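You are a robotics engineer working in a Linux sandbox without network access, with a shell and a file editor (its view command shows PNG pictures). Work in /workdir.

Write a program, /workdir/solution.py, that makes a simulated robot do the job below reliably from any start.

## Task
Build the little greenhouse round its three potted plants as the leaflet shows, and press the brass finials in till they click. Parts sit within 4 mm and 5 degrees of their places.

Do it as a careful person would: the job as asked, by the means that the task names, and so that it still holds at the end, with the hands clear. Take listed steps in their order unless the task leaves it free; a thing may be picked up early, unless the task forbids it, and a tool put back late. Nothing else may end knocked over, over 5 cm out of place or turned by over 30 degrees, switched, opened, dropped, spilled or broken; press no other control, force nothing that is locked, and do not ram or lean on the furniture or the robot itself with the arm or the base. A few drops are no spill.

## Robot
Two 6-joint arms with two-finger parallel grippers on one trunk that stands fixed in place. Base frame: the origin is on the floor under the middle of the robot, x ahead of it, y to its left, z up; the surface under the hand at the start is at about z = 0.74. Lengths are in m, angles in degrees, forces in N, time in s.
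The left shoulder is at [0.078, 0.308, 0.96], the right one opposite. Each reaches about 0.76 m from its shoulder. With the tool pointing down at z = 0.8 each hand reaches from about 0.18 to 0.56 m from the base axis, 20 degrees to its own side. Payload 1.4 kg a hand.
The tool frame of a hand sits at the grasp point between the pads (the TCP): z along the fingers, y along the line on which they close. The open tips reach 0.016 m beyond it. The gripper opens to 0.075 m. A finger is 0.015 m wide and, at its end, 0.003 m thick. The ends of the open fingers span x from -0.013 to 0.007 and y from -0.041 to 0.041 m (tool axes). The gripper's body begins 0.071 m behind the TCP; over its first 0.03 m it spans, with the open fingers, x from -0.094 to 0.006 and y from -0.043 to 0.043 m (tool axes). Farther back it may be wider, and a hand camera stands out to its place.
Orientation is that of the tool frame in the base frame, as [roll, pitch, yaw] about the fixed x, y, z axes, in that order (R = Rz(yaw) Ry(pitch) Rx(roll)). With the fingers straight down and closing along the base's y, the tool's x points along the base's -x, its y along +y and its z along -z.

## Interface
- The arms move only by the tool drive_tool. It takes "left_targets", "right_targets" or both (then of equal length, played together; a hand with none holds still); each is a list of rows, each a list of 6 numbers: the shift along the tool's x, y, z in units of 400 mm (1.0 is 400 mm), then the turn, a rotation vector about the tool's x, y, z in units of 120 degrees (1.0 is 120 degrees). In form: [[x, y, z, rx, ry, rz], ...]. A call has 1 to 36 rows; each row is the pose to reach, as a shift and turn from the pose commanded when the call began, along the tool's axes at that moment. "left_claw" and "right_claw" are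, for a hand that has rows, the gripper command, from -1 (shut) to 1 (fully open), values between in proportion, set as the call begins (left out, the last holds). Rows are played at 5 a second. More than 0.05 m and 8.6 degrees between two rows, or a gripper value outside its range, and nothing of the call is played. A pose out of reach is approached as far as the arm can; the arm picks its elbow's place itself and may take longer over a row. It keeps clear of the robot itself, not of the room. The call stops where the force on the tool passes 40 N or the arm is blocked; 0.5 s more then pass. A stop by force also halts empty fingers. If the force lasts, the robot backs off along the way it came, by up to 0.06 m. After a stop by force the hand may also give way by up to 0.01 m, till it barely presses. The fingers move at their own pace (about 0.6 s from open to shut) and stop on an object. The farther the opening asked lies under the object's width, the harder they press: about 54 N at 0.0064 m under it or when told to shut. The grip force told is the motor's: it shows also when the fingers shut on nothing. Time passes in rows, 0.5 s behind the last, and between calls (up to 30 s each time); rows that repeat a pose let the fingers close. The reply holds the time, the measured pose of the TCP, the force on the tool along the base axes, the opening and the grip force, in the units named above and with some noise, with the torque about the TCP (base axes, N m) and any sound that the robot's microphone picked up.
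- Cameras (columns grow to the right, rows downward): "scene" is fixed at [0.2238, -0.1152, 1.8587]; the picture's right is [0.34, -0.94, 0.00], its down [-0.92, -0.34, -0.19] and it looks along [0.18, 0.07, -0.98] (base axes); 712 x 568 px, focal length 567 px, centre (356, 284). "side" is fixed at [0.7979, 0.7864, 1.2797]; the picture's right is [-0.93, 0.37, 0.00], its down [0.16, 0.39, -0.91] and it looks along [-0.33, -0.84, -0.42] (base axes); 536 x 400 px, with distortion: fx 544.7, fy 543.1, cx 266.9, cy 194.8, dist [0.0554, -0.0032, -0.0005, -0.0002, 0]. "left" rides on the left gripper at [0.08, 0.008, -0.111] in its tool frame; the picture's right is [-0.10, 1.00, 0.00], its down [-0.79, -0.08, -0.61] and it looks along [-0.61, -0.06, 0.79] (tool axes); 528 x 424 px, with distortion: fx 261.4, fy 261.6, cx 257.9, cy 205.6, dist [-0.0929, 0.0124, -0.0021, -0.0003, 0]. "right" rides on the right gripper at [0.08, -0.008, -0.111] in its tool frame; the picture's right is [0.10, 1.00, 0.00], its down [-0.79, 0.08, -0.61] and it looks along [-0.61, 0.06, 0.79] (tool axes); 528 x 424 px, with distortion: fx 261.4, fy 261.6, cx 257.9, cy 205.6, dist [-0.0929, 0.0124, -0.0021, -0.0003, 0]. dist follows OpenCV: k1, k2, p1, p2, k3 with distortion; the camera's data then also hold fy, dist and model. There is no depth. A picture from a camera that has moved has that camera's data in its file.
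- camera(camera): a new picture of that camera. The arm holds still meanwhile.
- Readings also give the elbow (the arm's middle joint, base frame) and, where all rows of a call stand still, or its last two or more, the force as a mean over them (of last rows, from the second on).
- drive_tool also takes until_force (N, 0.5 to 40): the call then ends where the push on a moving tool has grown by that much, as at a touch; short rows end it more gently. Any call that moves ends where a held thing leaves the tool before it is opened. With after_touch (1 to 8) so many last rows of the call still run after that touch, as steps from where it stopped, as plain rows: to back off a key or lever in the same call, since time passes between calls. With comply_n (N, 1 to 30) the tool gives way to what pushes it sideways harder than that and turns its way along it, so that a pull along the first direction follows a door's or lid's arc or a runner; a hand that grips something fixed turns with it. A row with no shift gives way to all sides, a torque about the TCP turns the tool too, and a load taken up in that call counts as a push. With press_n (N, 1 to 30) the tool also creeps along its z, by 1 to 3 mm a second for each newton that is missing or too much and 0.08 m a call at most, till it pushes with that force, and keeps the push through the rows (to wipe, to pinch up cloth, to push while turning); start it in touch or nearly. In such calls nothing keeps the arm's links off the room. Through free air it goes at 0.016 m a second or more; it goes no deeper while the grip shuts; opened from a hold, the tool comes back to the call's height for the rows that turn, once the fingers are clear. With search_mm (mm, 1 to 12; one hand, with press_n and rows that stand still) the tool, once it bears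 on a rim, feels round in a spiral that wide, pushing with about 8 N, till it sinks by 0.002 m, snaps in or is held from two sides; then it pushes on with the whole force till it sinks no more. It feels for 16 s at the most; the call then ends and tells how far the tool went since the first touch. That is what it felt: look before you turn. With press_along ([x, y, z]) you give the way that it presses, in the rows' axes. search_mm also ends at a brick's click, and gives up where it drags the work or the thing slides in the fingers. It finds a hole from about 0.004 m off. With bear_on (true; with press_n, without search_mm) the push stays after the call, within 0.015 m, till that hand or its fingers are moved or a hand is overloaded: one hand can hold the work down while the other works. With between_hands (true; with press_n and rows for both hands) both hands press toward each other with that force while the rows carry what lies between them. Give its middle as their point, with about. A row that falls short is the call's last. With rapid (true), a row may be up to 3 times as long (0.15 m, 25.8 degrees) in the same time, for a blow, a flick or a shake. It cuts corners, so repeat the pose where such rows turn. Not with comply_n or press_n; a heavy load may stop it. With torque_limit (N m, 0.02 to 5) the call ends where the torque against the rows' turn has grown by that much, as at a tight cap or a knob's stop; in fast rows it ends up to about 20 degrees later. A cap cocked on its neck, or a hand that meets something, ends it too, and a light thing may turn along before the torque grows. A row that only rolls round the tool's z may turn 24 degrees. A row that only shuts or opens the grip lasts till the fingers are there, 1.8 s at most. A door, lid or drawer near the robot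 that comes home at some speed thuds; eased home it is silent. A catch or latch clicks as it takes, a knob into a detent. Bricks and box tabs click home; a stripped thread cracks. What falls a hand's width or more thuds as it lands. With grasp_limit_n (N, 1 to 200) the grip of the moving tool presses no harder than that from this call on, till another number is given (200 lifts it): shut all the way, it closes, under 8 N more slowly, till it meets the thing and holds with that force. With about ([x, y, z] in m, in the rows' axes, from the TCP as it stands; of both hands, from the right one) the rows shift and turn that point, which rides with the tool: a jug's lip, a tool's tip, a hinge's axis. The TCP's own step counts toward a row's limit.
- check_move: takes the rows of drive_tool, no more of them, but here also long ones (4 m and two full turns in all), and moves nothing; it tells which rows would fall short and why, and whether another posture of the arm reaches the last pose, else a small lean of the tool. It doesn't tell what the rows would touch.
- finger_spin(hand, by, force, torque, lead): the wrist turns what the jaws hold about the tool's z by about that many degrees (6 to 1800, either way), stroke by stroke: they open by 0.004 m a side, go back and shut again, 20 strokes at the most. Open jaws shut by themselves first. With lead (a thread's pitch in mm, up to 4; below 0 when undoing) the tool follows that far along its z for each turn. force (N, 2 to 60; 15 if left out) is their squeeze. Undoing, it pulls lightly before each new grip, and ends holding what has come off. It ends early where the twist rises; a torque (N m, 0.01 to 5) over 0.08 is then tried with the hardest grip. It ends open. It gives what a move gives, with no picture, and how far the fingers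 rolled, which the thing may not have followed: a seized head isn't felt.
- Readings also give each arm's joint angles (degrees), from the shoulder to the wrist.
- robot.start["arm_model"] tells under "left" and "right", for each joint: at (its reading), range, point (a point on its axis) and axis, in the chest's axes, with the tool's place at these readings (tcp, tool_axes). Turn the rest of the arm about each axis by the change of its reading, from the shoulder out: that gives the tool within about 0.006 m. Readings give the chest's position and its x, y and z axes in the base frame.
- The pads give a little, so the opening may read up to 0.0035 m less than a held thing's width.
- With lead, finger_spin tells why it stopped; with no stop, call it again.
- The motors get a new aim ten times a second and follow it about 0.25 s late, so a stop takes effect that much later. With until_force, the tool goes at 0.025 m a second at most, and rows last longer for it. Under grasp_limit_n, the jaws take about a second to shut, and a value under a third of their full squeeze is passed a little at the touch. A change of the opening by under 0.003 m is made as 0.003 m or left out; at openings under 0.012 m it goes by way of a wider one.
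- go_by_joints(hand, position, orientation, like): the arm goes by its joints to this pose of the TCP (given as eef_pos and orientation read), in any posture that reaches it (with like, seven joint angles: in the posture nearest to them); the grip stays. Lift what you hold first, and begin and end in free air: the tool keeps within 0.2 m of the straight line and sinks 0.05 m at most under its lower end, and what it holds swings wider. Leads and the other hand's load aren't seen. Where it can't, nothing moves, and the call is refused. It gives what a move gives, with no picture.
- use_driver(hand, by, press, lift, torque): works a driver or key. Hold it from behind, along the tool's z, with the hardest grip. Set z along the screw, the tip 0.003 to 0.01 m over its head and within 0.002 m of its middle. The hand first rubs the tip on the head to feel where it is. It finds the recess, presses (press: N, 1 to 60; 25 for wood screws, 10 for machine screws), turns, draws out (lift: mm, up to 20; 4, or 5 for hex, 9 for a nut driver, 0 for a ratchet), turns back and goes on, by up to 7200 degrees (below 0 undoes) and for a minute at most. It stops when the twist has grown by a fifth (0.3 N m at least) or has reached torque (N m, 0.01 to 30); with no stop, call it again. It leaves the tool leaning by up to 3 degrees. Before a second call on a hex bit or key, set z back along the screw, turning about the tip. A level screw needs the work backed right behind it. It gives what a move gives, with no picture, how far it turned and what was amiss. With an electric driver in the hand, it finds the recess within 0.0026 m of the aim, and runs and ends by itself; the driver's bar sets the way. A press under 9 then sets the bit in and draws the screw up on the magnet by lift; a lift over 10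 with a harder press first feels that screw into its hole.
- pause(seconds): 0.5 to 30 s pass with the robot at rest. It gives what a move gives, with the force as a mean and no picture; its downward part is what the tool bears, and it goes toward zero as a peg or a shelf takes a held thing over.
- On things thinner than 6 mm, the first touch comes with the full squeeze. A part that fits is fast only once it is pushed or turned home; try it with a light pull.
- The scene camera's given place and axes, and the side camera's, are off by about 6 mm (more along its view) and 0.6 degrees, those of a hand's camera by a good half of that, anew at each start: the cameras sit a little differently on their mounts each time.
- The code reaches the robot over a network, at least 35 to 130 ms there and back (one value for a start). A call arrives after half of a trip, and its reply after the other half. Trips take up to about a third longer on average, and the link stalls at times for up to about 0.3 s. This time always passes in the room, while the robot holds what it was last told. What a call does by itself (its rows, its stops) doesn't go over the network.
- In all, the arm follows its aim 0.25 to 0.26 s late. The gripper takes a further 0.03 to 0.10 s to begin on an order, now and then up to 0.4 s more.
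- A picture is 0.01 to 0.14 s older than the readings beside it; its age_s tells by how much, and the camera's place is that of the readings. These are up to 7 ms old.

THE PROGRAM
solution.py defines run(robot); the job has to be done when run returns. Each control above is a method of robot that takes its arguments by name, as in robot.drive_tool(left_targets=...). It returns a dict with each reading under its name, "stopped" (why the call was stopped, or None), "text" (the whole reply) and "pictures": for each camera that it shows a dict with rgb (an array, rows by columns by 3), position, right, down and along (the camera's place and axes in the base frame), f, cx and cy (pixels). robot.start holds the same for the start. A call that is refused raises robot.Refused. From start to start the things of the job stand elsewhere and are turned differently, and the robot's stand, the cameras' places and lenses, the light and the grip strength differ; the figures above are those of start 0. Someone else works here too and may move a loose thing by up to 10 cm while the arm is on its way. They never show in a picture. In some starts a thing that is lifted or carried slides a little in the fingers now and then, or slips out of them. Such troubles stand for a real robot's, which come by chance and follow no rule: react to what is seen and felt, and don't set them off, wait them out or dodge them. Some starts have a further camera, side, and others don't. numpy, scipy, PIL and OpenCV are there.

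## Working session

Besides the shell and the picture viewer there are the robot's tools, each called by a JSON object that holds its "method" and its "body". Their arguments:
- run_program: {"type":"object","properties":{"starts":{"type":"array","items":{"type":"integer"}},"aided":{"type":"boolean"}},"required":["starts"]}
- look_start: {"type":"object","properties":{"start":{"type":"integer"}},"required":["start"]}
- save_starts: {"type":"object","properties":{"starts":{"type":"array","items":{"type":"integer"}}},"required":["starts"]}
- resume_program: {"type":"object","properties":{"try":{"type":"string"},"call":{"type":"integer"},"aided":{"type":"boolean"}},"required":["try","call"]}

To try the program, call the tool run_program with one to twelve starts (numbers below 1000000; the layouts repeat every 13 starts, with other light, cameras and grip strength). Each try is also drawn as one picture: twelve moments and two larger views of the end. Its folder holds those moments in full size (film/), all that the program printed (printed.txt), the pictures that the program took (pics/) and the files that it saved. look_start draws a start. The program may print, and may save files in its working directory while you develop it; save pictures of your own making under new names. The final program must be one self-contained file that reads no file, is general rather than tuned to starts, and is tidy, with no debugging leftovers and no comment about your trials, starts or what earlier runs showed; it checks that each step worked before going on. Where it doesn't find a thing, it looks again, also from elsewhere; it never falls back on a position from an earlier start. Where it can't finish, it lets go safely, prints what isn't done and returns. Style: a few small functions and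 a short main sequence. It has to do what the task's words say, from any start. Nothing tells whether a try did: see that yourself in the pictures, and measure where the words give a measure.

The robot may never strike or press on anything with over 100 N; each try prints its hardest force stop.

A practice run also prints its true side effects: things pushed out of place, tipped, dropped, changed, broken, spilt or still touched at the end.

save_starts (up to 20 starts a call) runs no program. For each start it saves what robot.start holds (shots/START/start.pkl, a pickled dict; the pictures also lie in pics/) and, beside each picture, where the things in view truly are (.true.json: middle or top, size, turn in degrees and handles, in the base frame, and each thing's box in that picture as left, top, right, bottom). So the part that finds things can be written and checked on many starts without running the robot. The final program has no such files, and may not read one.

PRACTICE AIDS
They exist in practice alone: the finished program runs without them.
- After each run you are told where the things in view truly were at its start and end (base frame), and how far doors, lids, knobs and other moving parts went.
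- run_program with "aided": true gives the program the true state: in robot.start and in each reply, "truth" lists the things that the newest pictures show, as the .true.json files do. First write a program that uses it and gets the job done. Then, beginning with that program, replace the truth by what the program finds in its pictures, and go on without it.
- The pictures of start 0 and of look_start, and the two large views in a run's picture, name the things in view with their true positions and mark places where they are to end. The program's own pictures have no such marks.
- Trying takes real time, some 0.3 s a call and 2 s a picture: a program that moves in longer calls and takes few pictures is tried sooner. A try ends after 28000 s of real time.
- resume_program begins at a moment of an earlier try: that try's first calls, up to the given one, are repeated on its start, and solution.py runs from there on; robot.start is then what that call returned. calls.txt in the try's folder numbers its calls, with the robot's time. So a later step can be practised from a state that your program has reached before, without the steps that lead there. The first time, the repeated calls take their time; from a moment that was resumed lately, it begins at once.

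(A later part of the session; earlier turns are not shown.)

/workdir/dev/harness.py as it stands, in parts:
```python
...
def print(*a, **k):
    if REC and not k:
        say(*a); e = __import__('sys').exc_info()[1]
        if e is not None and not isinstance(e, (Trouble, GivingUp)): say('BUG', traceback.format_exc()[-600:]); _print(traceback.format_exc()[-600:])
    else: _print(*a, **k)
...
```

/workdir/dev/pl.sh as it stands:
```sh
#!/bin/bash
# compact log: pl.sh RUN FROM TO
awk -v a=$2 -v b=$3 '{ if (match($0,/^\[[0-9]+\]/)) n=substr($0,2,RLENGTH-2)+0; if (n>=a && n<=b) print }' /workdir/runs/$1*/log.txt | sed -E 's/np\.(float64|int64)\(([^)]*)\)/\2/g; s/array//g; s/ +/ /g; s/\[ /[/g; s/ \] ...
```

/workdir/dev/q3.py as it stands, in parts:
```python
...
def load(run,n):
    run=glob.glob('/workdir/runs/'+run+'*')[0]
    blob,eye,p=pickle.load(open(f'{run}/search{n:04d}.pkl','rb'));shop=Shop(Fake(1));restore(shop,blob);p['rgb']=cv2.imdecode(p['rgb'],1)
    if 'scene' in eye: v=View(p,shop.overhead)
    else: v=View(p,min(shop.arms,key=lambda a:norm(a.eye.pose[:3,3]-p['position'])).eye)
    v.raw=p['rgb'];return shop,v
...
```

```bash
cd /workdir; grep -a "===\|DONE" runs/037_start25/log.txt | cut -c1-90 | tail -14; sh dev/pl.sh 037_start25 1470 1682 | grep -av "stock\|search\|blur\|peer\|settle True" | cut -c1-150
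```

```text
[1071] DONE narrow [ 0.2 -0.   0.5 -0.1  0.2 -0.2]
[1071] === 10 narrow t=1499 real=1200
[1250] DONE narrow [ 0.3  0.7 -1.  -1.   0.2 -0.6]
[1250] === 11 eaves t=1761 real=1459
[1306] DONE eaves [ 0.   0.3  0.4  0.1 -0.1  0.2]
[1306] === 12 gable t=1850 real=1539
[1387] DONE gable [0.6 0.5 0.5 0.  0.  0.3]
[1387] === 13 gable t=1967 real=1641
[1432] DONE gable [-0.2  0.3  0.5  0.  -0.1 -0.1]
[1432] === 14 ridge t=2046 real=1713
[1487] DONE ridge [ 0.8  0.7  0.4 -0.1  0.   0. ]
[1487] === 15 finial t=2126 real=1788
[1676] DONE finial [ 0.3  0.3  2.6 -0.5 -0.4 60. ]
[1676] === 16 finial t=2426 real=2012
[1476] look r [-0.4 0.8 0.4] l [-0.2 -0.2 0.2] ridge 0.84 [0.1 0 0.1 0 -0.2 0]
[1479] dip 11.3 [0 -0.3 -18.3] F [-1.5 -1. 0.6]
[1479] sink True 0 [[0.5, 0.2, 6.9], [0.3, 0.2, 7.3]] F [-1.5 -1. 0.6]
[1480] sink True 1 [[-2.2, -0.8, -0.2], [-2.3, -0.8, -0.7]] F [5.2 2. 1.]
[1483] look r [0.4 0.7 0.1] l [-0.1 -0.2 0.2] ridge 0.86 [0.1 -0.1 0.1 -0.1 -0.2 0]
[1487] look r [-0.2 0.7 1.7] l [-0.2 -0.2 0.1] ridge 0.91 [0.6 0.2 -0.2 0 0 -0.2]
[1487] DONE ridge [0.8 0.7 0.4 -0.1 0 0]
[1487] === 15 finial t=2126 real=1788
[1492] pick cost 3.3
[1492] take ('finial', 'right', 'at', ([-75.5, 340.5, 6.3]), 'tilt', 45.0, 'w', 12.0, ([-8.5, 0 , 27.5]))
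[1497] look r [-4.7 -0.4 -4.7] finial 0.39 [0.5 -1.6 50.5 179.6 0 -0.3]
[1498] look r [0.1 -0.3 0.1] finial 0.50 [0 -1.2 -0.6 -2.4 0 0]
[1503] pick cost 6.1
[1503] take ('finial', 'left', 'at', ([-110.5, 303.3, 6.]), 'tilt', 0.0, 'w', 12.0, ([-12., 0., 19.]))
[1506] look l [0.1 -1. 0.2] finial 0.85 [0 -2.7 44.9 -175.8 0 0.1]
[1509] pick cost 3.6
[1509] take ('finial', 'right', 'at', ([-79.6, 336.1, 6.]), 'tilt', 45.0, 'w', 12.0, ([-8.5, 0 , 27.5]))
[1514] look r [-2.5 -1.3 -4.1] finial 0.76 [0 -0.2 -0.2 1. 0 0]
[1516] look r [0.1 -0.1 0.2] finial 0.79 [0 0 -0.1 0.2 0 0]
[1518] look r [-0.8 0.5 -0.6] finial 0.82 [0 0.1 0 -0.1 0 0]
[1533] settle False 14 [-0.1 -1.1 -2.1] [-0.1 -0.2 -0.3] n 1.2 bend 49
[1534] grip 200 op 11.5 [0.6 0.1 0 0 -0.1 -0.2] q [68. 66. -27. 7. -8. 9.]
[1535] set_in_place ('right', 'opening', 11.5, 'tilt', 45.0, 'drop', 0.002)
[1541] look r [0.4 1.8 5.3] l [-1. -1.2 0.5] finial 0.82 [-1.9 -0.3 2. 0 1. 0]
[1546] look r [-0.1 1.2 -0.1] l [-0.1 -0.1 0.1] finial 0.87 [-0.1 0.1 0.7 -0.1 -0.3 0]
[1551] dip 10.0 [1.5 -2.1 -7.4] F [-3.2 -3.4 2.4]
[1552] dip 4.9 [1.6 -1.5 0] F [-4.3 -3. 4.6]
[1555] look r [0.3 1.3 0.9] l [-0.2 -0.2 0.1] finial 0.87 [0 0 0.1 0 0 0]
[1560] look r [0.2 0.1 0.8] l [-0.1 0 0] finial 0.88 [-0.1 0 0.2 0 0 0]
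[1561] dip 13.8 [1.5 -1.6 -10.8] F [-2.7 -2.5 2.6]
[1562] dip 5.3 [2.2 -2.1 0.1] F [-2.9 -2.3 3.1]
[1565] look r [0.2 1.3 0.7] l [0 0 -0.2] finial 0.90 [0 0 0.1 0 -0.1 0]
[1568] look r [-0.1 -0.1 -0.2] l [0 -0.2 0.2] finial 0.84 [0.1 0 0 0 -0.1 0]
[1577] dip 13.0 [1.6 -2.3 -10.7] F [-3.1 -2.9 2.7]
[1580] look r [0.6 0.5 1.3] l [-0.2 -0.3 0.3] finial 0.79 [0 0 0.1 -0.1 0 0]
[1585] look r [-0.2 0.2 0] l [-0.1 -0.1 0.1] finial 0.90 [0 0 0 0 0 0]
[1586] dip 13.1 [2.3 -3.7 -7.2] F [-3.3 -3.2 3.4]
[1589] look r [0.4 1. 0.7] l [-0.1 -0.1 0] finial 0.84 [0 0 0.1 0 -0.1 0]
[1595] look r [0.3 -0.5 0.7] l [-0.1 -0.1 0] finial 0.84 [0 0 0.1 0 0 0]
[1597] dip 12.8 [2.6 -3. -5.8] F [-4. -2.8 4.1]
[1600] look r [0.2 1.1 0.2] l [-0.1 -0.1 0.1] finial 0.85 [0 0 0 0 0 0]
[1602] grip 200 op 11.4 [0 0 0.2 0 0 0] q [46. 43. -21. 70 -48. -88.]
[1602] A setback: the finial does not go in.
[1602] set_in_place ('right', 'opening', 11.4, 'tilt', 45.0, 'drop', 0.002)
[1610] look r [0.9 0.9 2.6] l [-1.4 -1.9 1.2] finial 0.62 [0.4 -0.2 -3.9 0.2 2.1 -0.1]
[1619] look r [0.5 -0.5 0.7] l [-0.1 0 0.1] finial 0.65 [0 0 -0.2 0 0 0]
[1624] dip 12.7 [-0.6 0.6 -13.3] F [-3.1 0.6 2.4]
[1624] sink True 0 [[1.2, -0.6, 0.5]] F [-3.1 0.6 2.4]
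[1624] sink True 0 [[1.2, -0.6, -0.5]] F [-3.1 0.6 2.4]
[1627] look r [0.2 0.1 0.8] l [-0.3 -0.1 0.2] finial 0.59 [0.2 0 -0.5 0 -0.2 0]
[1631] look r [0.1 0.3 0.3] l [0 -0.1 0] finial 0.76 [0.9 0.7 1.5 -0.5 0.2 0]
[1631] clinch (([0.6, -75.8, 174.8]),)
[1636] look r [3. -3.4 -0.4] ridge 0.48 [0 0 -0.1 0 0 -0.1]
[1638] look r [0.5 -0.5 0.4] ridge 0.61 [-0.2 0.1 0 -0.1 0 -0.1]
[1640] look r [-0.1 -0.2 -0.7] ridge 0.52 [0 0 -0.2 0.1 0 0]
[1642] look r [0.3 -0.1 0.4] ridge 0.57 [0 0.1 0.1 -0.1 0 -0.1]
[1645] grip 30 op 44.6 [0.5 0.8 4.3 0.3 -1. 0.2] q [15. 20 54. -59. 45. -102.]
[1646] grip 200 op 44.2 [0.1 0.3 1.7 0.2 -0.4 0.2] q [15. 20 54. -59. 45. -102.]
[1649] look r [0.7 -0.8 -0.3] finial 0.63 [0 0.1 0.2 0 0 0]
[1649] A setback: the finial has not clicked.
[1649] clinch (([0.4, -75.7, 175.3]),)
[1654] look r [-2.3 1.6 -1.6] ridge 0.86 [0 0.1 -0.2 -0.3 0 0]
[1656] look r [0 -0.3 -0.1] ridge 0.89 [0 0.1 0 -0.1 0 0]
[1658] look r [-0.2 0 0.1] ridge 0.77 [0 0 -0.1 -0.1 0 0]
[1660] grip 30 op 44.6 [1.9 0.6 2. 0.5 0.5 -0.4] q [8. 26. 42. -51. 44. 78.]
[1661] grip 200 op 44.2 [0.2 0.1 0.2 0.1 0 0] q [8. 26. 42. -51. 44. 78.]
[1665] look r [-0.7 1. -0.9] finial 0.81 [0.2 0.1 0 0 0 0]
[1665] A setback: the finial has not clicked.
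[1665] clinch (([0.3, -75.6, 175.5]),)
[1668] look r [-0.6 1.5 0.3] ridge 0.77 [0 0.1 0.1 0.1 -0.1 0]
[1670] look r [-0.1 0.4 0.2] ridge 0.78 [0 0 0.1 0.1 -0.1 0]
[1672] look r [-0.2 0.7 0.2] ridge 0.80 [0.1 0.1 0.1 0 -0.1 0]
[1674] REPLY drive_tool None snap
[1674] grip 30 op 20.2 [1.3 -0.3 -1. 1. 1.2 -0.9] q [13. 17. 48. -43. 24. 82.]
[1676] DONE finial [0.3 0.3 2.6 -0.5 -0.4 60]
[1676] === 16 finial t=2426 real=2012
[1681] move_mat (([86.1, 4.3, 0 , 0 , 0 , -10.8]),)
[1682] pick cost inf
[1682] A setback: no grip on the finial will do.
```

```bash
cd /workdir; python - <<'E'
import cv2,pickle,numpy as np
T=[]
for r,n in [(25,1631),(25,1642),(25,1649),(25,1658),(25,1665),(25,1672),(16,1016),(16,1211)]:
    b,h,w,p=pickle.load(open(f'/workdir/runs/037_start{r}/look{n:04d}.pkl','rb'))
    im=cv2.imdecode(p[0]['rgb'],1)[30:270,140:380,::-1];im=cv2.resize(im,(400,400),interpolation=cv2.INTER_CUBIC);cv2.putText(im,str(n),(5,20),0,.6,(0,255,255),2);T.append(im)
cv2.imwrite('/tmp/a.jpg',np.vstack([np.hstack(T[:4]),np.hstack(T[4:])]))
E
for s in 20 16 35; do grep -a "grip 30\|grip 200 op 4[3-9]\|DONE finial\|DONE ridge\|clinch" runs/037_start$s/log.txt | cut -c1-130; done
```

```text
[1149] DONE ridge [ 0.4  0.4  0.3  0.1  0.  -0.1]
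[1196] clinch (([  0.4, -75.8, 173.3]),)
[1221]   grip 30 op 44.8 [-2.1  4.   4.3  0.6 -0.8  1.5] q [   7.   18.   55.  -53.   48. -105.]
[1222]   grip 200 op 44.1 [-0.1  0.2  0.2  0.  -0.1  0.1] q [   7.   18.   55.  -53.   48. -105.]
[1224] DONE finial [  0.5   0.2   0.3   0.    0.  -45. ]
[1284] clinch (([ -0.2,  76.5, 173.4]),)
[1296]   grip 30 op 44.5 [-1.1 -1.7 -0.1 -0.3  0.3 -0.6] q [-38.  21.  52. -60. -10.  91.]
[1298] DONE finial [-0.3  0.5  0.5 -0.  -0.1 45. ]
[933] DONE ridge [ 1.3  0.2  0.3 -0.1  0.   0.1]
[1007] clinch (([  1.4, -76.1, 174.2]),)
[1018]   grip 30 op 44.5 [ 0.7  0.8 -0.5 -0.1  0.2  0.1] q [  21.   21.   49.  -53.   40. -101.]
[1020] DONE finial [  1.5  -0.    1.3  -0.1  -0.2 -45. ]
[1202] clinch (([  1.5,  76.2, 173.5]),)
[1213]   grip 30 op 44.4 [ 0.8 -0.8  0.4 -0.2 -0.1  0.3] q [-14.  14.  60. -56. -42. 102.]
[1216] DONE finial [ 1.5  0.2  0.7  0.  -0.  60. ]
[878] DONE ridge [ 0.9 -0.8  0.8  0.1  0.   0.1]
[935] clinch (([  1.2, -76.9, 173.7]),)
[946]   grip 30 op 44.4 [ 0.6  0.9 -2.  -0.2  0.4 -0.3] q [ 27.  14.  60. -58.  33. -99.]
[948] DONE finial [  0.9  -0.9   0.8   0.    0.  -45. ]
[1022] clinch (([  0.7,  75.5, 174. ]),)
[1033]   grip 30 op 44.5 [ 1.3 -0.5 -0.7  0.2  0.2  0.3] q [-18.  16.  60. -60. -34.  99.]
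[1036] DONE finial [ 0.6 -0.5  1.1 -0.1 -0.1 60. ]
```

View /tmp/a.jpg

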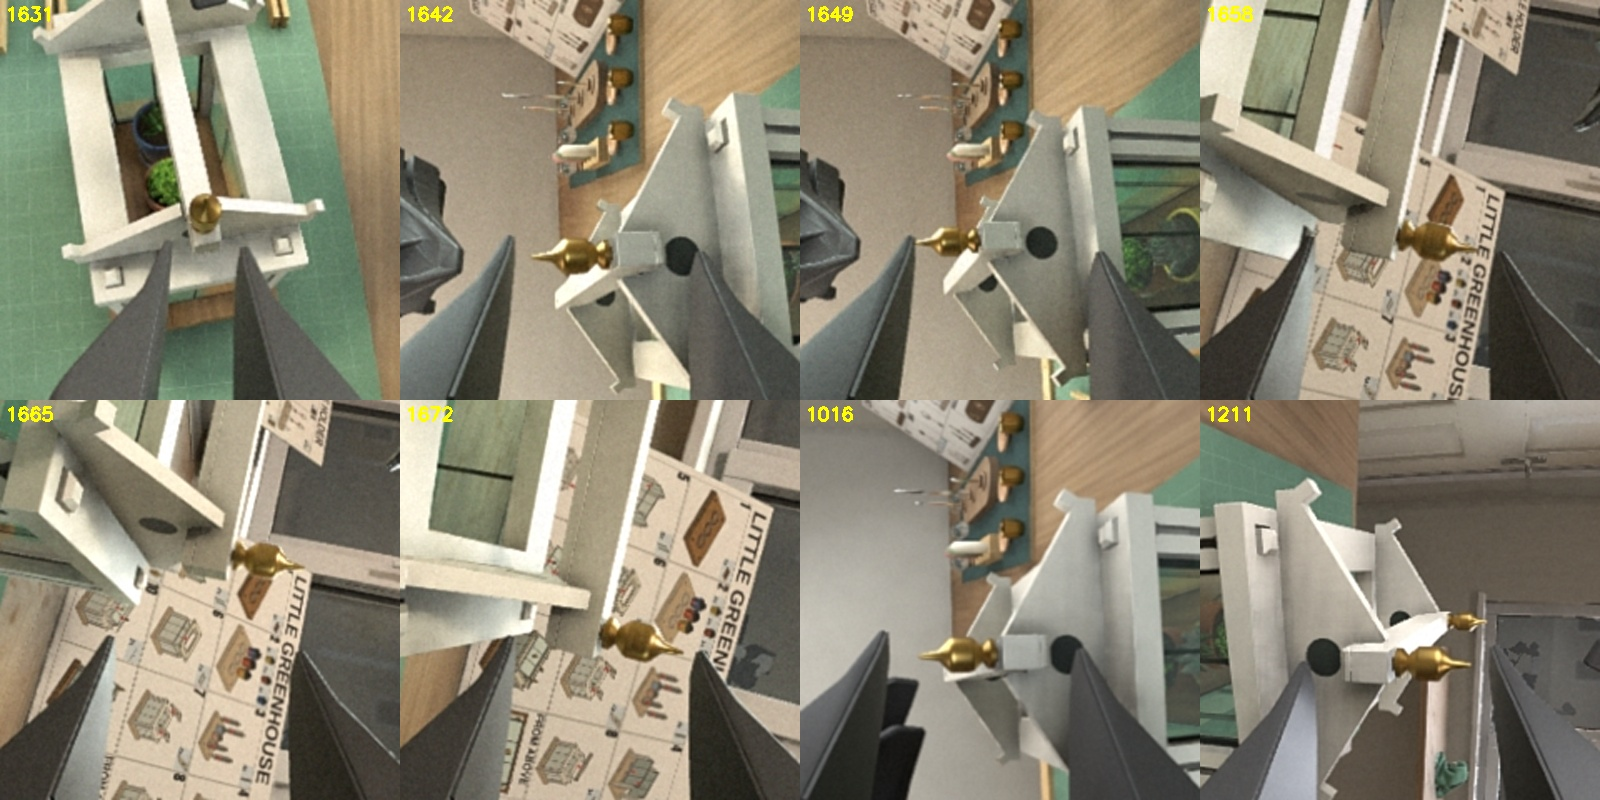

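```bash
cd /workdir; sh dev/pl.sh 037_start25 1636 1648 | cut -c1-150; sh dev/pl.sh 037_start20 1196 1224 | cut -c1-150; python - <<'E'
import pickle,numpy as np
np.set_printoptions(precision=1,suppress=True,linewidth=200)
for r,a,b,h in ((25,1640,1648,'right'),(20,1217,1224,'right'),(16,1015,1020,'right')):
    for n,name,k,rep in pickle.load(open(f'/workdir/runs/037_start{r}/log.pkl','rb')):
        if a<=n<=b: print(r,n,name[:5],np.array(rep[h+'_eef_pos'])*1000,np.array(rep[h+'_orientation']),np.array(rep[h+'_force']),round(rep[h+'_opening']*1000,1),rep.get('heard'))
E
python dev/rp.py 037_start25 1642 1658
```

```text
[1636] look r [3. -3.4 -0.4] ridge 0.48 [0 0 -0.1 0 0 -0.1]
[1638] look r [0.5 -0.5 0.4] ridge 0.61 [-0.2 0.1 0 -0.1 0 -0.1]
[1640] look r [-0.1 -0.2 -0.7] ridge 0.52 [0 0 -0.2 0.1 0 0]
[1642] look r [0.3 -0.1 0.4] ridge 0.57 [0 0.1 0.1 -0.1 0 -0.1]
[1644] settle True 1 [-0.8 0.1 0] [-0.3 0.2 -0.1] n 0.7 bend 130
[1645] grip 30 op 44.6 [0.5 0.8 4.3 0.3 -1. 0.2] q [15. 20 54. -59. 45. -102.]
[1646] grip 200 op 44.2 [0.1 0.3 1.7 0.2 -0.4 0.2] q [15. 20 54. -59. 45. -102.]
[1196] look l [-0.4 -0.2 -0.4] r [0 0.1 -0.1] finial 0.58 [0.3 0 0.2 0 0.1 0]
[1196] clinch (([0.4, -75.8, 173.3]),)
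[1201] look r [2.2 -0.5 1.3] ridge 0.57 [-0.1 0 0.1 0.1 0 0.1]
[1203] look r [0.4 -0.6 -0.5] ridge 0.45 [0 0 0 0 0 0]
[1205] look r [0.4 -0.2 0.1] ridge 0.55 [0 0 0 0.1 0 0]
[1220] settle False 14 [-0.6 1.2 0.9] [0.5 0.4 0.7] n 1.2 bend 131
[1221] grip 30 op 44.8 [-2.1 4. 4.3 0.6 -0.8 1.5] q [7. 18. 55. -53. 48. -105.]
[1222] REPLY drive_tool None snap
[1222] grip 200 op 44.1 [-0.1 0.2 0.2 0 -0.1 0.1] q [7. 18. 55. -53. 48. -105.]
[1224] DONE finial [0.5 0.2 0.3 0 0 -45.]
[1224] === 16 finial t=2012 real=1505
25 1641 drive [ 468.1 -102.3  944. ] [-100.2    0.   -27.4] [ 1.1  0.2 -2.8] 63.4 None
25 1643 drive [470.6 -90.4 939.1] [-100.7    0.7  -27.5] [-2.6 -1.3  1.2] 63.4 None
25 1644 drive [472.  -92.  942.4] [-100.1    0.1  -27.4] [-0.2 -0.2  0.1] 63.4 None
25 1645 drive [472.5 -91.3 946.9] [-99.3  -0.7 -27.3] [-0.3  0.5  0.5] 44.6 None
25 1646 drive [472.6 -91.1 948.6] [-99.   -1.  -27.2] [-0.8 -0.3  0.9] 44.2 None
25 1647 drive [472.5 -91.1 948.7] [-99.   -1.  -27.2] [-0.2  0.4  0. ] 63.2 None
25 1648 drive [ 465.2 -141.7  939.1] [-100.7    0.1  -27.2] [ 2.3  1.9 -2.3] 63.2 None
20 1217 drive [ 484.2 -152.1  926.3] [-104.6    2.2  -34.1] [ 1.  -1.6 -0.8] 62.7 None
20 1218 drive [ 484.1 -152.1  926.3] [-104.6    2.2  -34.1] [ 2.1 -0.8 -0.4] 62.7 None
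20 1219 drive [ 484.1 -152.   926.3] [-104.6    2.3  -34.1] [ 1.3 -1.5  0. ] 62.7 None
20 1220 drive [ 484.  -152.   926.3] [-104.5    2.3  -34. ] [ 1.3 -1.8 -0.3] 62.7 None
20 1221 drive [ 482.3 -148.4  931. ] [-103.5    1.9  -32.5] [ 0.5 -1.  -1.4] 44.8 None
20 1222 drive [ 482.2 -148.2  931.1] [-103.5    1.9  -32.4] [ 1.2 -0.5 -1.7] 44.1 snap
20 1223 drive [ 480.5 -146.2  931.3] [-103.3    2.2  -31.6] [ 0.7 -1.3 -0.6] 63.1 None
20 1224 drive [ 468.2 -195.9  929.6] [-103.2    2.9  -31.1] [ 3.1  1.  -2.1] 63.1 None
16 1015 drive [474.4 -66.4 952.4] [-100.5   -0.2  -27.4] [-3.2 -1.7  1.9] 62.7 None
16 1017 drive [478.1 -55.8 951.7] [-100.5    0.2  -27.8] [-2.3 -1.5  0.3] 62.7 None
16 1018 drive [478.6 -54.9 951. ] [-100.7    0.5  -27.7] [-1.5 -1.1  1.2] 44.5 snap
16 1019 drive [478.7 -54.8 950.9] [-100.7    0.5  -27.7] [-3.1 -0.9  0.1] 62.6 None
16 1020 drive [ 472.7 -107.3  952.6] [-100.7   -0.5  -27.8] [ 3.3  1.4 -2.3] 62.6 None
1642 ridge 0.57 [(np.float64(0.57), 23)] [-0.   0.1  0.1 -0.1 -0.  -0.1] 0.9s
1658 ridge 0.77 [(np.float64(0.76), 58)] [ 0.  -0.  -0.1 -0.1 -0.   0. ] 0.5s
```

View /tmp/a.jpg

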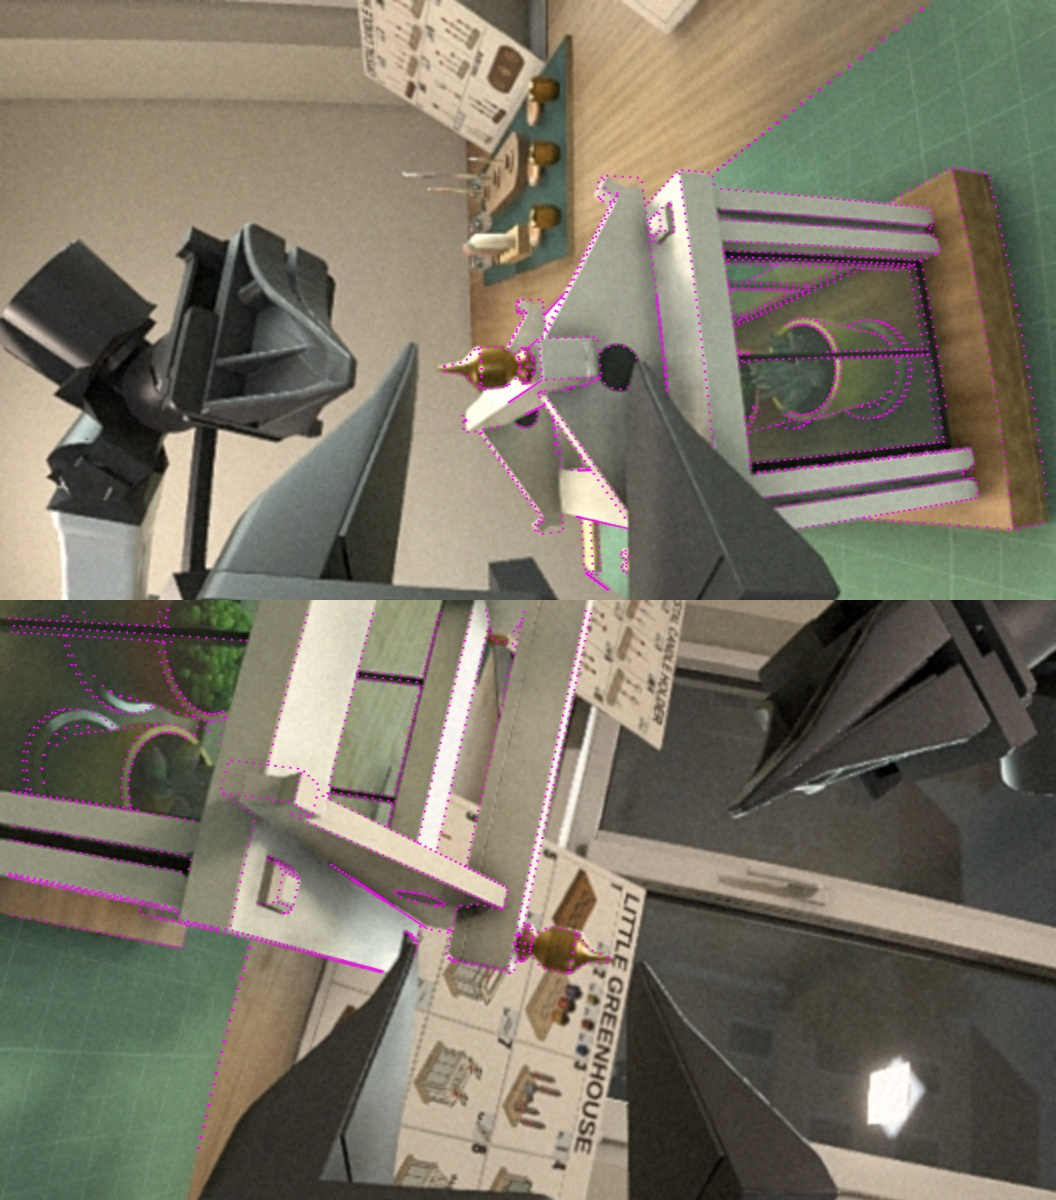

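```bash
cd /workdir; F='stock\|search\|blur\|peer\|settle True'; sh dev/pl.sh 037_start20 950 990 | grep -av "$F" | cut -c1-150; echo; sh dev/pl.sh 037_start20 1228 1272 | grep -av "$F" | cut -c1-150; echo; sh dev/pl.sh 037_start35 960 980 | grep -av "$F" | cut -c1-150
```

```text
[951] pick cost 1.5
[951] take ('eaves', 'right', 'at', ([94.5, -312.2, 1.]), 'tilt', 0.0, 'w', 24.0, ([-46., 0., 18.]))
[954] look r [1. 3.2 2.3] eaves 0.99 [-0.1 0.6 0.1 -0.1 0.1 -0.1]
[956] look r [0.8 1. 0.1] eaves 0.99 [-0.1 0.2 0 -0.1 -0.1 0]
[958] look r [0.1 0 0.6] eaves 1.00 [-0.1 0.1 -0.1 0 0 0]
[960] look r [0.2 0 -0.2] eaves 1.00 [0 0 0 0.1 0 0]
[963] grip 200 op 23.2 [-0.1 -0.1 -0.1 0 0.1 0.1] q [-3. 70 -45. 66. 0 -108.]
[970] A setback: the eaves is stuck.
[973] pick cost 2.6
[973] take ('eaves', 'right', 'at', ([88.3, -310.3, 0.1]), 'tilt', 29.0, 'w', 37.0, ([-20.5, -73.5, 16.5]))
[976] look r [1.8 4.7 2.4] eaves 0.99 [3.6 0.2 1.1 0.1 -1.4 0.3]
[978] look r [0.2 1.3 0.1] eaves 0.99 [-0.1 0.2 0.1 0 -0.1 0]
[980] look r [-0.1 0 -0.1] eaves 0.99 [0 0.1 0 0 0 0]
[982] look r [0.1 0.4 0.5] eaves 0.97 [0.1 -0.1 -0.1 0 0 0.1]
[986] grip 200 op 36.1 [-0.1 0.7 0 0.2 0 0.3] q [-15. 68. -40 35. 15. -28.]
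[987] set_in_place ('right', 'opening', 36.1, 'tilt', 30.0, 'drop', 0.0)

[1231] pick cost 6.0
[1231] take ('finial', 'right', 'at', ([-181.9, -36.9, 6.]), 'tilt', 0.0, 'w', 12.0, ([-12., 0., 19.]))
[1234] look r [-0.6 2.3 0.2] finial 0.84 [0.1 -0.2 2.8 -0.4 0.1 0]
[1236] look r [0.6 -0.5 0.4] finial 0.85 [0 0.8 0 1.7 0 0]
[1238] look r [0.2 -0.5 0.3] finial 0.87 [0 0.1 0.1 -1.4 0 0]
[1240] look r [0.1 0.4 -0.2] finial 0.77 [0 -0.1 -0.1 0.3 0 0]
[1243] grip 200 op 11.4 [1.3 0.7 -0.1 0.1 -0.3 0] q [33. 35. 21. 33. 1. -1.]
[1244] set_in_place ('right', 'opening', 11.4, 'tilt', 91.0, 'drop', 0.002)
[1251] look r [0.8 -2.5 -2.] l [-0.5 0.6 -0.1] finial 0.53 [-1.7 -0.1 -0.9 -0.3 1.8 0]
[1257] look r [0.8 -2.9 -1.4] l [0 0.1 0] finial 0.40 [0.4 0 -3.4 0 0.8 0]
[1259] look r [0 -0.2 0] l [0 0 0] finial 0.39 [0.1 0 0 0 0 0]
[1259] A setback: the finial does not show in the hand.
[1259] set_in_place ('right', 'opening', 11.4, 'tilt', 93.0, 'drop', 0.002)
[1266] look r [0.4 -0.5 -2.2] l [-0.4 0.1 0.2] finial 0.67 [0.3 -0.2 4.9 -0.1 -1.1 0]

[960] look l [-0.2 -1.6 0.5] 
[962] look l [0.1 -1.1 0.1] 
[964] look l [0 0.1 0.1] 
[966] grip 200 op 18.8 [-1.5 -0.1 -0.2 0 0.3 0] q [-6. 22. 45. 24. 0 -98.]
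[967] stroke l [2.7 1.7 -0.6 0.2 1.8 -0.1] left [9.2 0.3 0.6] F [-13.4 -2.3 0.9]
[968] stroke l [1.3 0.6 -0.1 -0.1 0.2 0] left [10.3 0.1 0.7] F [-17. -2.6 4.3]
[969] stroke l [0.7 0.1 0.2 0 -0.1 0] left [10.9 0.2 0.5] F [-19. -4. 4.8]
[970] stroke l [0.6 0.4 -0.2 0 0.1 0] left [11. 0 0.7] F [-20.9 -4.6 4.9]
[971] stroke l [1. 0 0.1 0 -0.1 0] left [10.7 0.1 0.6] F [-22.6 -4.1 4.1]
[972] REPLY drive_tool stopped in row 5 (left hand): the arm was blocked; the commanded pose is now the measured one None
[973] stroke l [24.8 3.8 0.6 0.7 -4.6 -1.9] left [-13.1 -3.5 0] F [2.1 -0.3 -0.7]
[975] slide ('mat at', ([6.8, 3. , 0.4]), 'handle left', ([-8.2, -2.2, 0]))
[978] refind mat [-2.2 -2.4 0 0 0 -0.5]
[978] pick cost 6.7
[978] take ('finial', 'left', 'at', ([-194.6, 249.5, 5.9]), 'tilt', 15.0, 'w', 12.0, ([-11.6, 0 , 22.1]))
```

```bash
cd /workdir; F='stock\|search\|blur\|peer\|settle True'; sh dev/pl.sh 037_start35 405 500 | grep -av "$F" | cut -c1-170; echo; sh dev/pl.sh 037_start25 1075 1250 | grep -av "$F" | cut -c1-150 | head -70
```

```text
[406] settle False 14 [2.6 -1. 0.7] [-0.7 -1.3 0.2] n 3.9 bend 42
[408] look l [-0.1 0.2 0.3] r [0.2 -0.1 0.7] wide 0.76 [-0.1 0.1 0 0 0 0]
[422] settle False 14 [2.6 -0.7 0.6] [-0.6 -1.3 0.3] n 3.7 bend 42
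[424] look l [0.2 0.1 0.3] r [0.3 -0.4 0.4] wide 0.76 [0 0.1 0 0 0 0]
[425] dip 12.4 [0.2 -1. -10.7] F [-4. 1.9 0.1]
[425] sink True 0 [[3.8, 0.4, -0.4], [3.0, 0.3, -1.8]] F [-4. 1.9 0.1]
[439] look l [-1.1 -1.2 0.8] r [-0.4 -0.3 -0.6] wide 0.77 [0 0.1 -0.1 0.1 0 0]
[453] settle False 14 [0.8 0.4 -1.3] [0.5 -0.8 0.1] n 1.7 bend 48
[455] look l [0 -0.2 0.4] r [0.2 0 0.5] wide 0.77 [0 0 0.1 0 0 -0.1]
[461] dip 14.8 [-0.3 -0.7 -13.2] F [-5.5 2.2 0.9]
[461] sink True 0 [[2.5, 0.7, -1.1], [1.6, 0.6, 0.2]] F [-5.5 2.2 0.9]
[462] grip 15 op 2.7 [-0.3 -0.8 -2.6 -0.2 0.5 0] q [-19. 41. -29. 70 -22. -113.]
[465] push 2.0 [-0.1 6.2 -13.6 2.7 1. 0.5] F [-1.3 -0.2 1.8] op 2.7
[471] sink True 9 [[-0.8, -2.9, 7.3], [-0.3, -2.9, 4.4]] F [3.2 -0.9 -0.5]
[474] look l [0.4 0.2 0.9] r [-1.4 0.8 -0.5] wide 0.75 [0.1 0.1 0 -0.2 0 0.4]
[476] grip 200 op 2.2 [0 0.2 0 0 0 0] q [-19. 40 -36. 78. -19. -113.]
[476] A setback: the wide does not go in.
[476] set_in_place ('left', 'opening', 2.2, 'tilt', 23.0, 'drop', 0.009)
[485] look l [0 0.2 0.5] r [-0.9 0.2 1.] wide 0.74 [0.5 2.1 -0.5 1. -0.3 0]
[494] look l [-0.6 -0.2 1.4] r [-0.1 0.1 0] wide 0.75 [0 0 0.1 0 0 0]
[495] dip 13.9 [1.2 -0.7 -13.3] F [-0.8 0 -0.4]
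[495] sink True 0 [[0.3, 0.9, 0.1], [0.5, 0.9, 0.3]] F [-0.8 0 -0.4]

[1076] pick cost 0.9
[1076] take ('narrow', 'left', 'at', ([-45.7, 225.2, 0.2]), 'tilt', 22.0, 'w', 3.0, ([0 , 15.1, 95.4]))
[1079] look l [0.3 0.8 -0.2] narrow 0.82 [0 0 0 0 0 0]
[1081] look l [-0.1 0.2 0] narrow 0.82 [0 0 0 0 0 0]
[1083] look l [0.3 0.2 0.1] narrow 0.80 [0 0 0 0 0 0]
[1089] grip 200 op 1.9 [0 0.2 0 0 0 0] q [-12. 19. 25. 37. -21. 64.]
[1090] set_in_place ('left', 'opening', 1.9, 'tilt', 23.0, 'drop', 0.0)
[1096] look l [-1.3 0.5 0.6] r [0.5 -2. -3.4] narrow 0.89 [-0.3 -0.5 0.2 -0.1 0.2 0.1]
[1102] look l [-0.1 0.3 0.1] r [-0.1 0.1 -0.1] narrow 0.89 [0 0 0 0.1 0 0]
[1103] dip 12.7 [0.9 -0.3 -10.7] F [-2.5 1. -0.2]
[1103] sink True 0 [[-0.2, -0.1, -1.1], [-0.1, -0.6, -2.4]] F [-2.5 1. -0.2]
[1112] look l [-0.8 -0.3 0.2] r [-0.1 0 -0.3] narrow 0.87 [0 0.1 0 0 0 0]
[1113] dip 14.3 [0 -0.2 -8.2] F [-0.7 -0.1 1.]
[1114] dip 8.5 [0.2 0 -6.] F [-1.9 0.4 0]
[1114] sink True 0 [[1.6, 0.2, 1.2], [1.7, -0.5, -0.8]] F [-1.9 0.4 0]
[1115] grip 15 op 2.6 [0.1 0.4 -0.2 0 0 0.1] q [-34. 39. -33. 70 15. -42.]
[1123] sink True 8 [[-1.3, -0.7, 1.4], [-1.4, -0.6, 1.6]] F [1. -1.3 1.2]
[1126] look l [-0.4 0.3 -0.2] r [-0.3 0.1 -0.4] narrow 0.84 [0.1 0.2 0.1 -0.1 -0.1 0.3]
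[1142] push 2.0 [-1. 0.4 -2.7 0.1 0.2 0] F [-0.6 0.2 0.3] op 2.6
[1143] sink True 17 [[0.9, 0.5, -0.8], [1.0, 0.4, -0.8]] F [-0.6 0.6 0.2]
[1145] look l [0.5 0.6 -0.4] r [-0.2 -0.2 -0.5] narrow 0.80 [0 -0.4 -0.3 -0.2 0.1 0]
[1149] look l [-0.7 -0.2 0.1] r [-0.1 0.1 0] narrow 0.80 [0.6 0 -1.1 0.3 1.1 -0.9]
[1154] pick cost 0.9
[1154] take ('narrow', 'left', 'at', ([0 , 80.9, 20.4]), 'tilt', 22.0, 'w', 3.0, ([0 , 15.1, 95.4]))
[1157] look l [-0.7 0.6 -0.2] narrow 0.54 [-0.1 0 0 0 0 -0.1]
[1159] look l [-0.2 -0.1 -0.2] narrow 0.70 [0 0 0 0 0 0]
[1161] look l [-0.2 0.1 -0.4] narrow 0.61 [0 0 0 0 0 0]
[1166] grip 200 op 1.9 [0.1 -0.3 0 0 -0.1 0] q [-33. 36. -7. 43. 13. -41.]
[1167] set_in_place ('left', 'opening', 1.9, 'tilt', 22.0, 'drop', 0.0)
[1174] look l [-1.4 -0.6 0.6] r [0 -0.4 -0.8] narrow 0.86 [-0.2 1.1 1.5 -0.5 0.2 0.1]
[1179] look l [0.2 1. -0.2] r [-0.2 -0.1 0] narrow 0.87 [0 -0.1 0 0 0 0]
[1184] dip 14.4 [0.7 -0.4 -8.] F [-1.2 -0.2 0.2]
[1185] dip 8.3 [0.3 0 -4.6] F [-1.4 0.3 -0.2]
[1185] sink True 0 [[-0.3, -0.1, -0.8], [-0.3, -0.3, -1.9]] F [-1.4 0.3 -0.2]
[1193] look l [-0.5 -0.2 0] r [-0.1 0 -0.1] narrow 0.88 [0 0 0 0.1 0 0]
[1194] dip 11.5 [0.3 0.1 -7.1] F [-0.3 1. 1.]
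[1195] dip 6.7 [0.1 -0.2 -0.1] F [-2.7 1.5 1.]
[1196] dip 9.6 [0.4 0.2 -0.2] F [-3.8 3. 1.8]
[1197] dip 13.4 [2.3 0.2 -0.5] F [-4.9 2.9 2.]
[1198] push 2.0 [-0.1 -0.2 0 0 0 0] F [-0.8 1.6 4.1] op 1.9
[1200] push 4.0 [1.3 0.8 -1. 0.3 -0.3 0.1] F [-0.3 0.4 6.1] op 1.9
[1201] sink False 4 [[-6.0, -1.8, -3.4], [-6.1, -1.6, -3.0]] F [-3.1 0.6 4.4]
[1204] refind base [-8.4 6. 0 0 0 6.]
[1204] look l [-0.7 -0.3 0.4] r [0.1 -0.1 -0.3] narrow 0.87 [0 -0.3 -0.3 -0.2 0 0]
[1210] look l [0 0.4 -0.5] r [-0.1 0 0] narrow 0.86 [0 0 -0.1 0.1 0 0]
[1211] dip 12.2 [0 0 -10.4] F [-1.5 0.8 -0.8]
[1211] sink True 0 [[0.8, -1.0, -0.7], [1.0, -1.8, -2.4]] F [-1.5 0.8 -0.8]
[1216] look l [-0.1 0 0.4] r [0 0 -0.1] narrow 0.89 [0 0 0 0 0 0]
[1217] dip 13.9 [0.4 0.2 -9.4] F [-0.9 0.3 0.2]
[1218] dip 6.9 [-0.1 -0.1 -1.3] F [-0.8 -0.2 0]
[1219] dip 8.7 [0.2 -0.1 -6.6] F [-3.2 2.1 -0.7]
[1219] sink True 0 [[1.8, -1.6, 4.9], [1.7, -1.4, 2.6]] F [-3.2 2.1 -0.7]
[1220] grip 15 op 2.6 [0.1 0.1 -0.2 0 0 0] q [-34. 36. -28. 70 17. -49.]
[1227] sink True 7 [[-0.7, 0.2, -1.1], [-0.7, 0.3, -0.9]] F [-0.1 0.2 1.6]
[1230] look l [-0.3 0.3 -0.3] r [-0.1 0 -0.1] narrow 0.79 [-0.1 0 0.1 -0.1 0 -0.1]
[1243] sink True 13 [[-0.0, -0.0, -0.5], [0.0, -0.0, -0.3]] F [-1.2 0.5 2.3]
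[1246] look l [0.1 0.2 -0.3] r [-0.1 -0.1 -0.3] narrow 0.83 [0.3 -0.6 -1.2 0 0.7 -0.2]
[1250] look l [-0.3 0 0.4] r [-0.1 0 0] narrow 0.74 [0.4 -0.5 -1.4 0.2 1. -0.6]
[1250] DONE narrow [0.3 0.7 -1. -1. 0.2 -0.6]
[1250] === 11 eaves t=1761 real=1459
```

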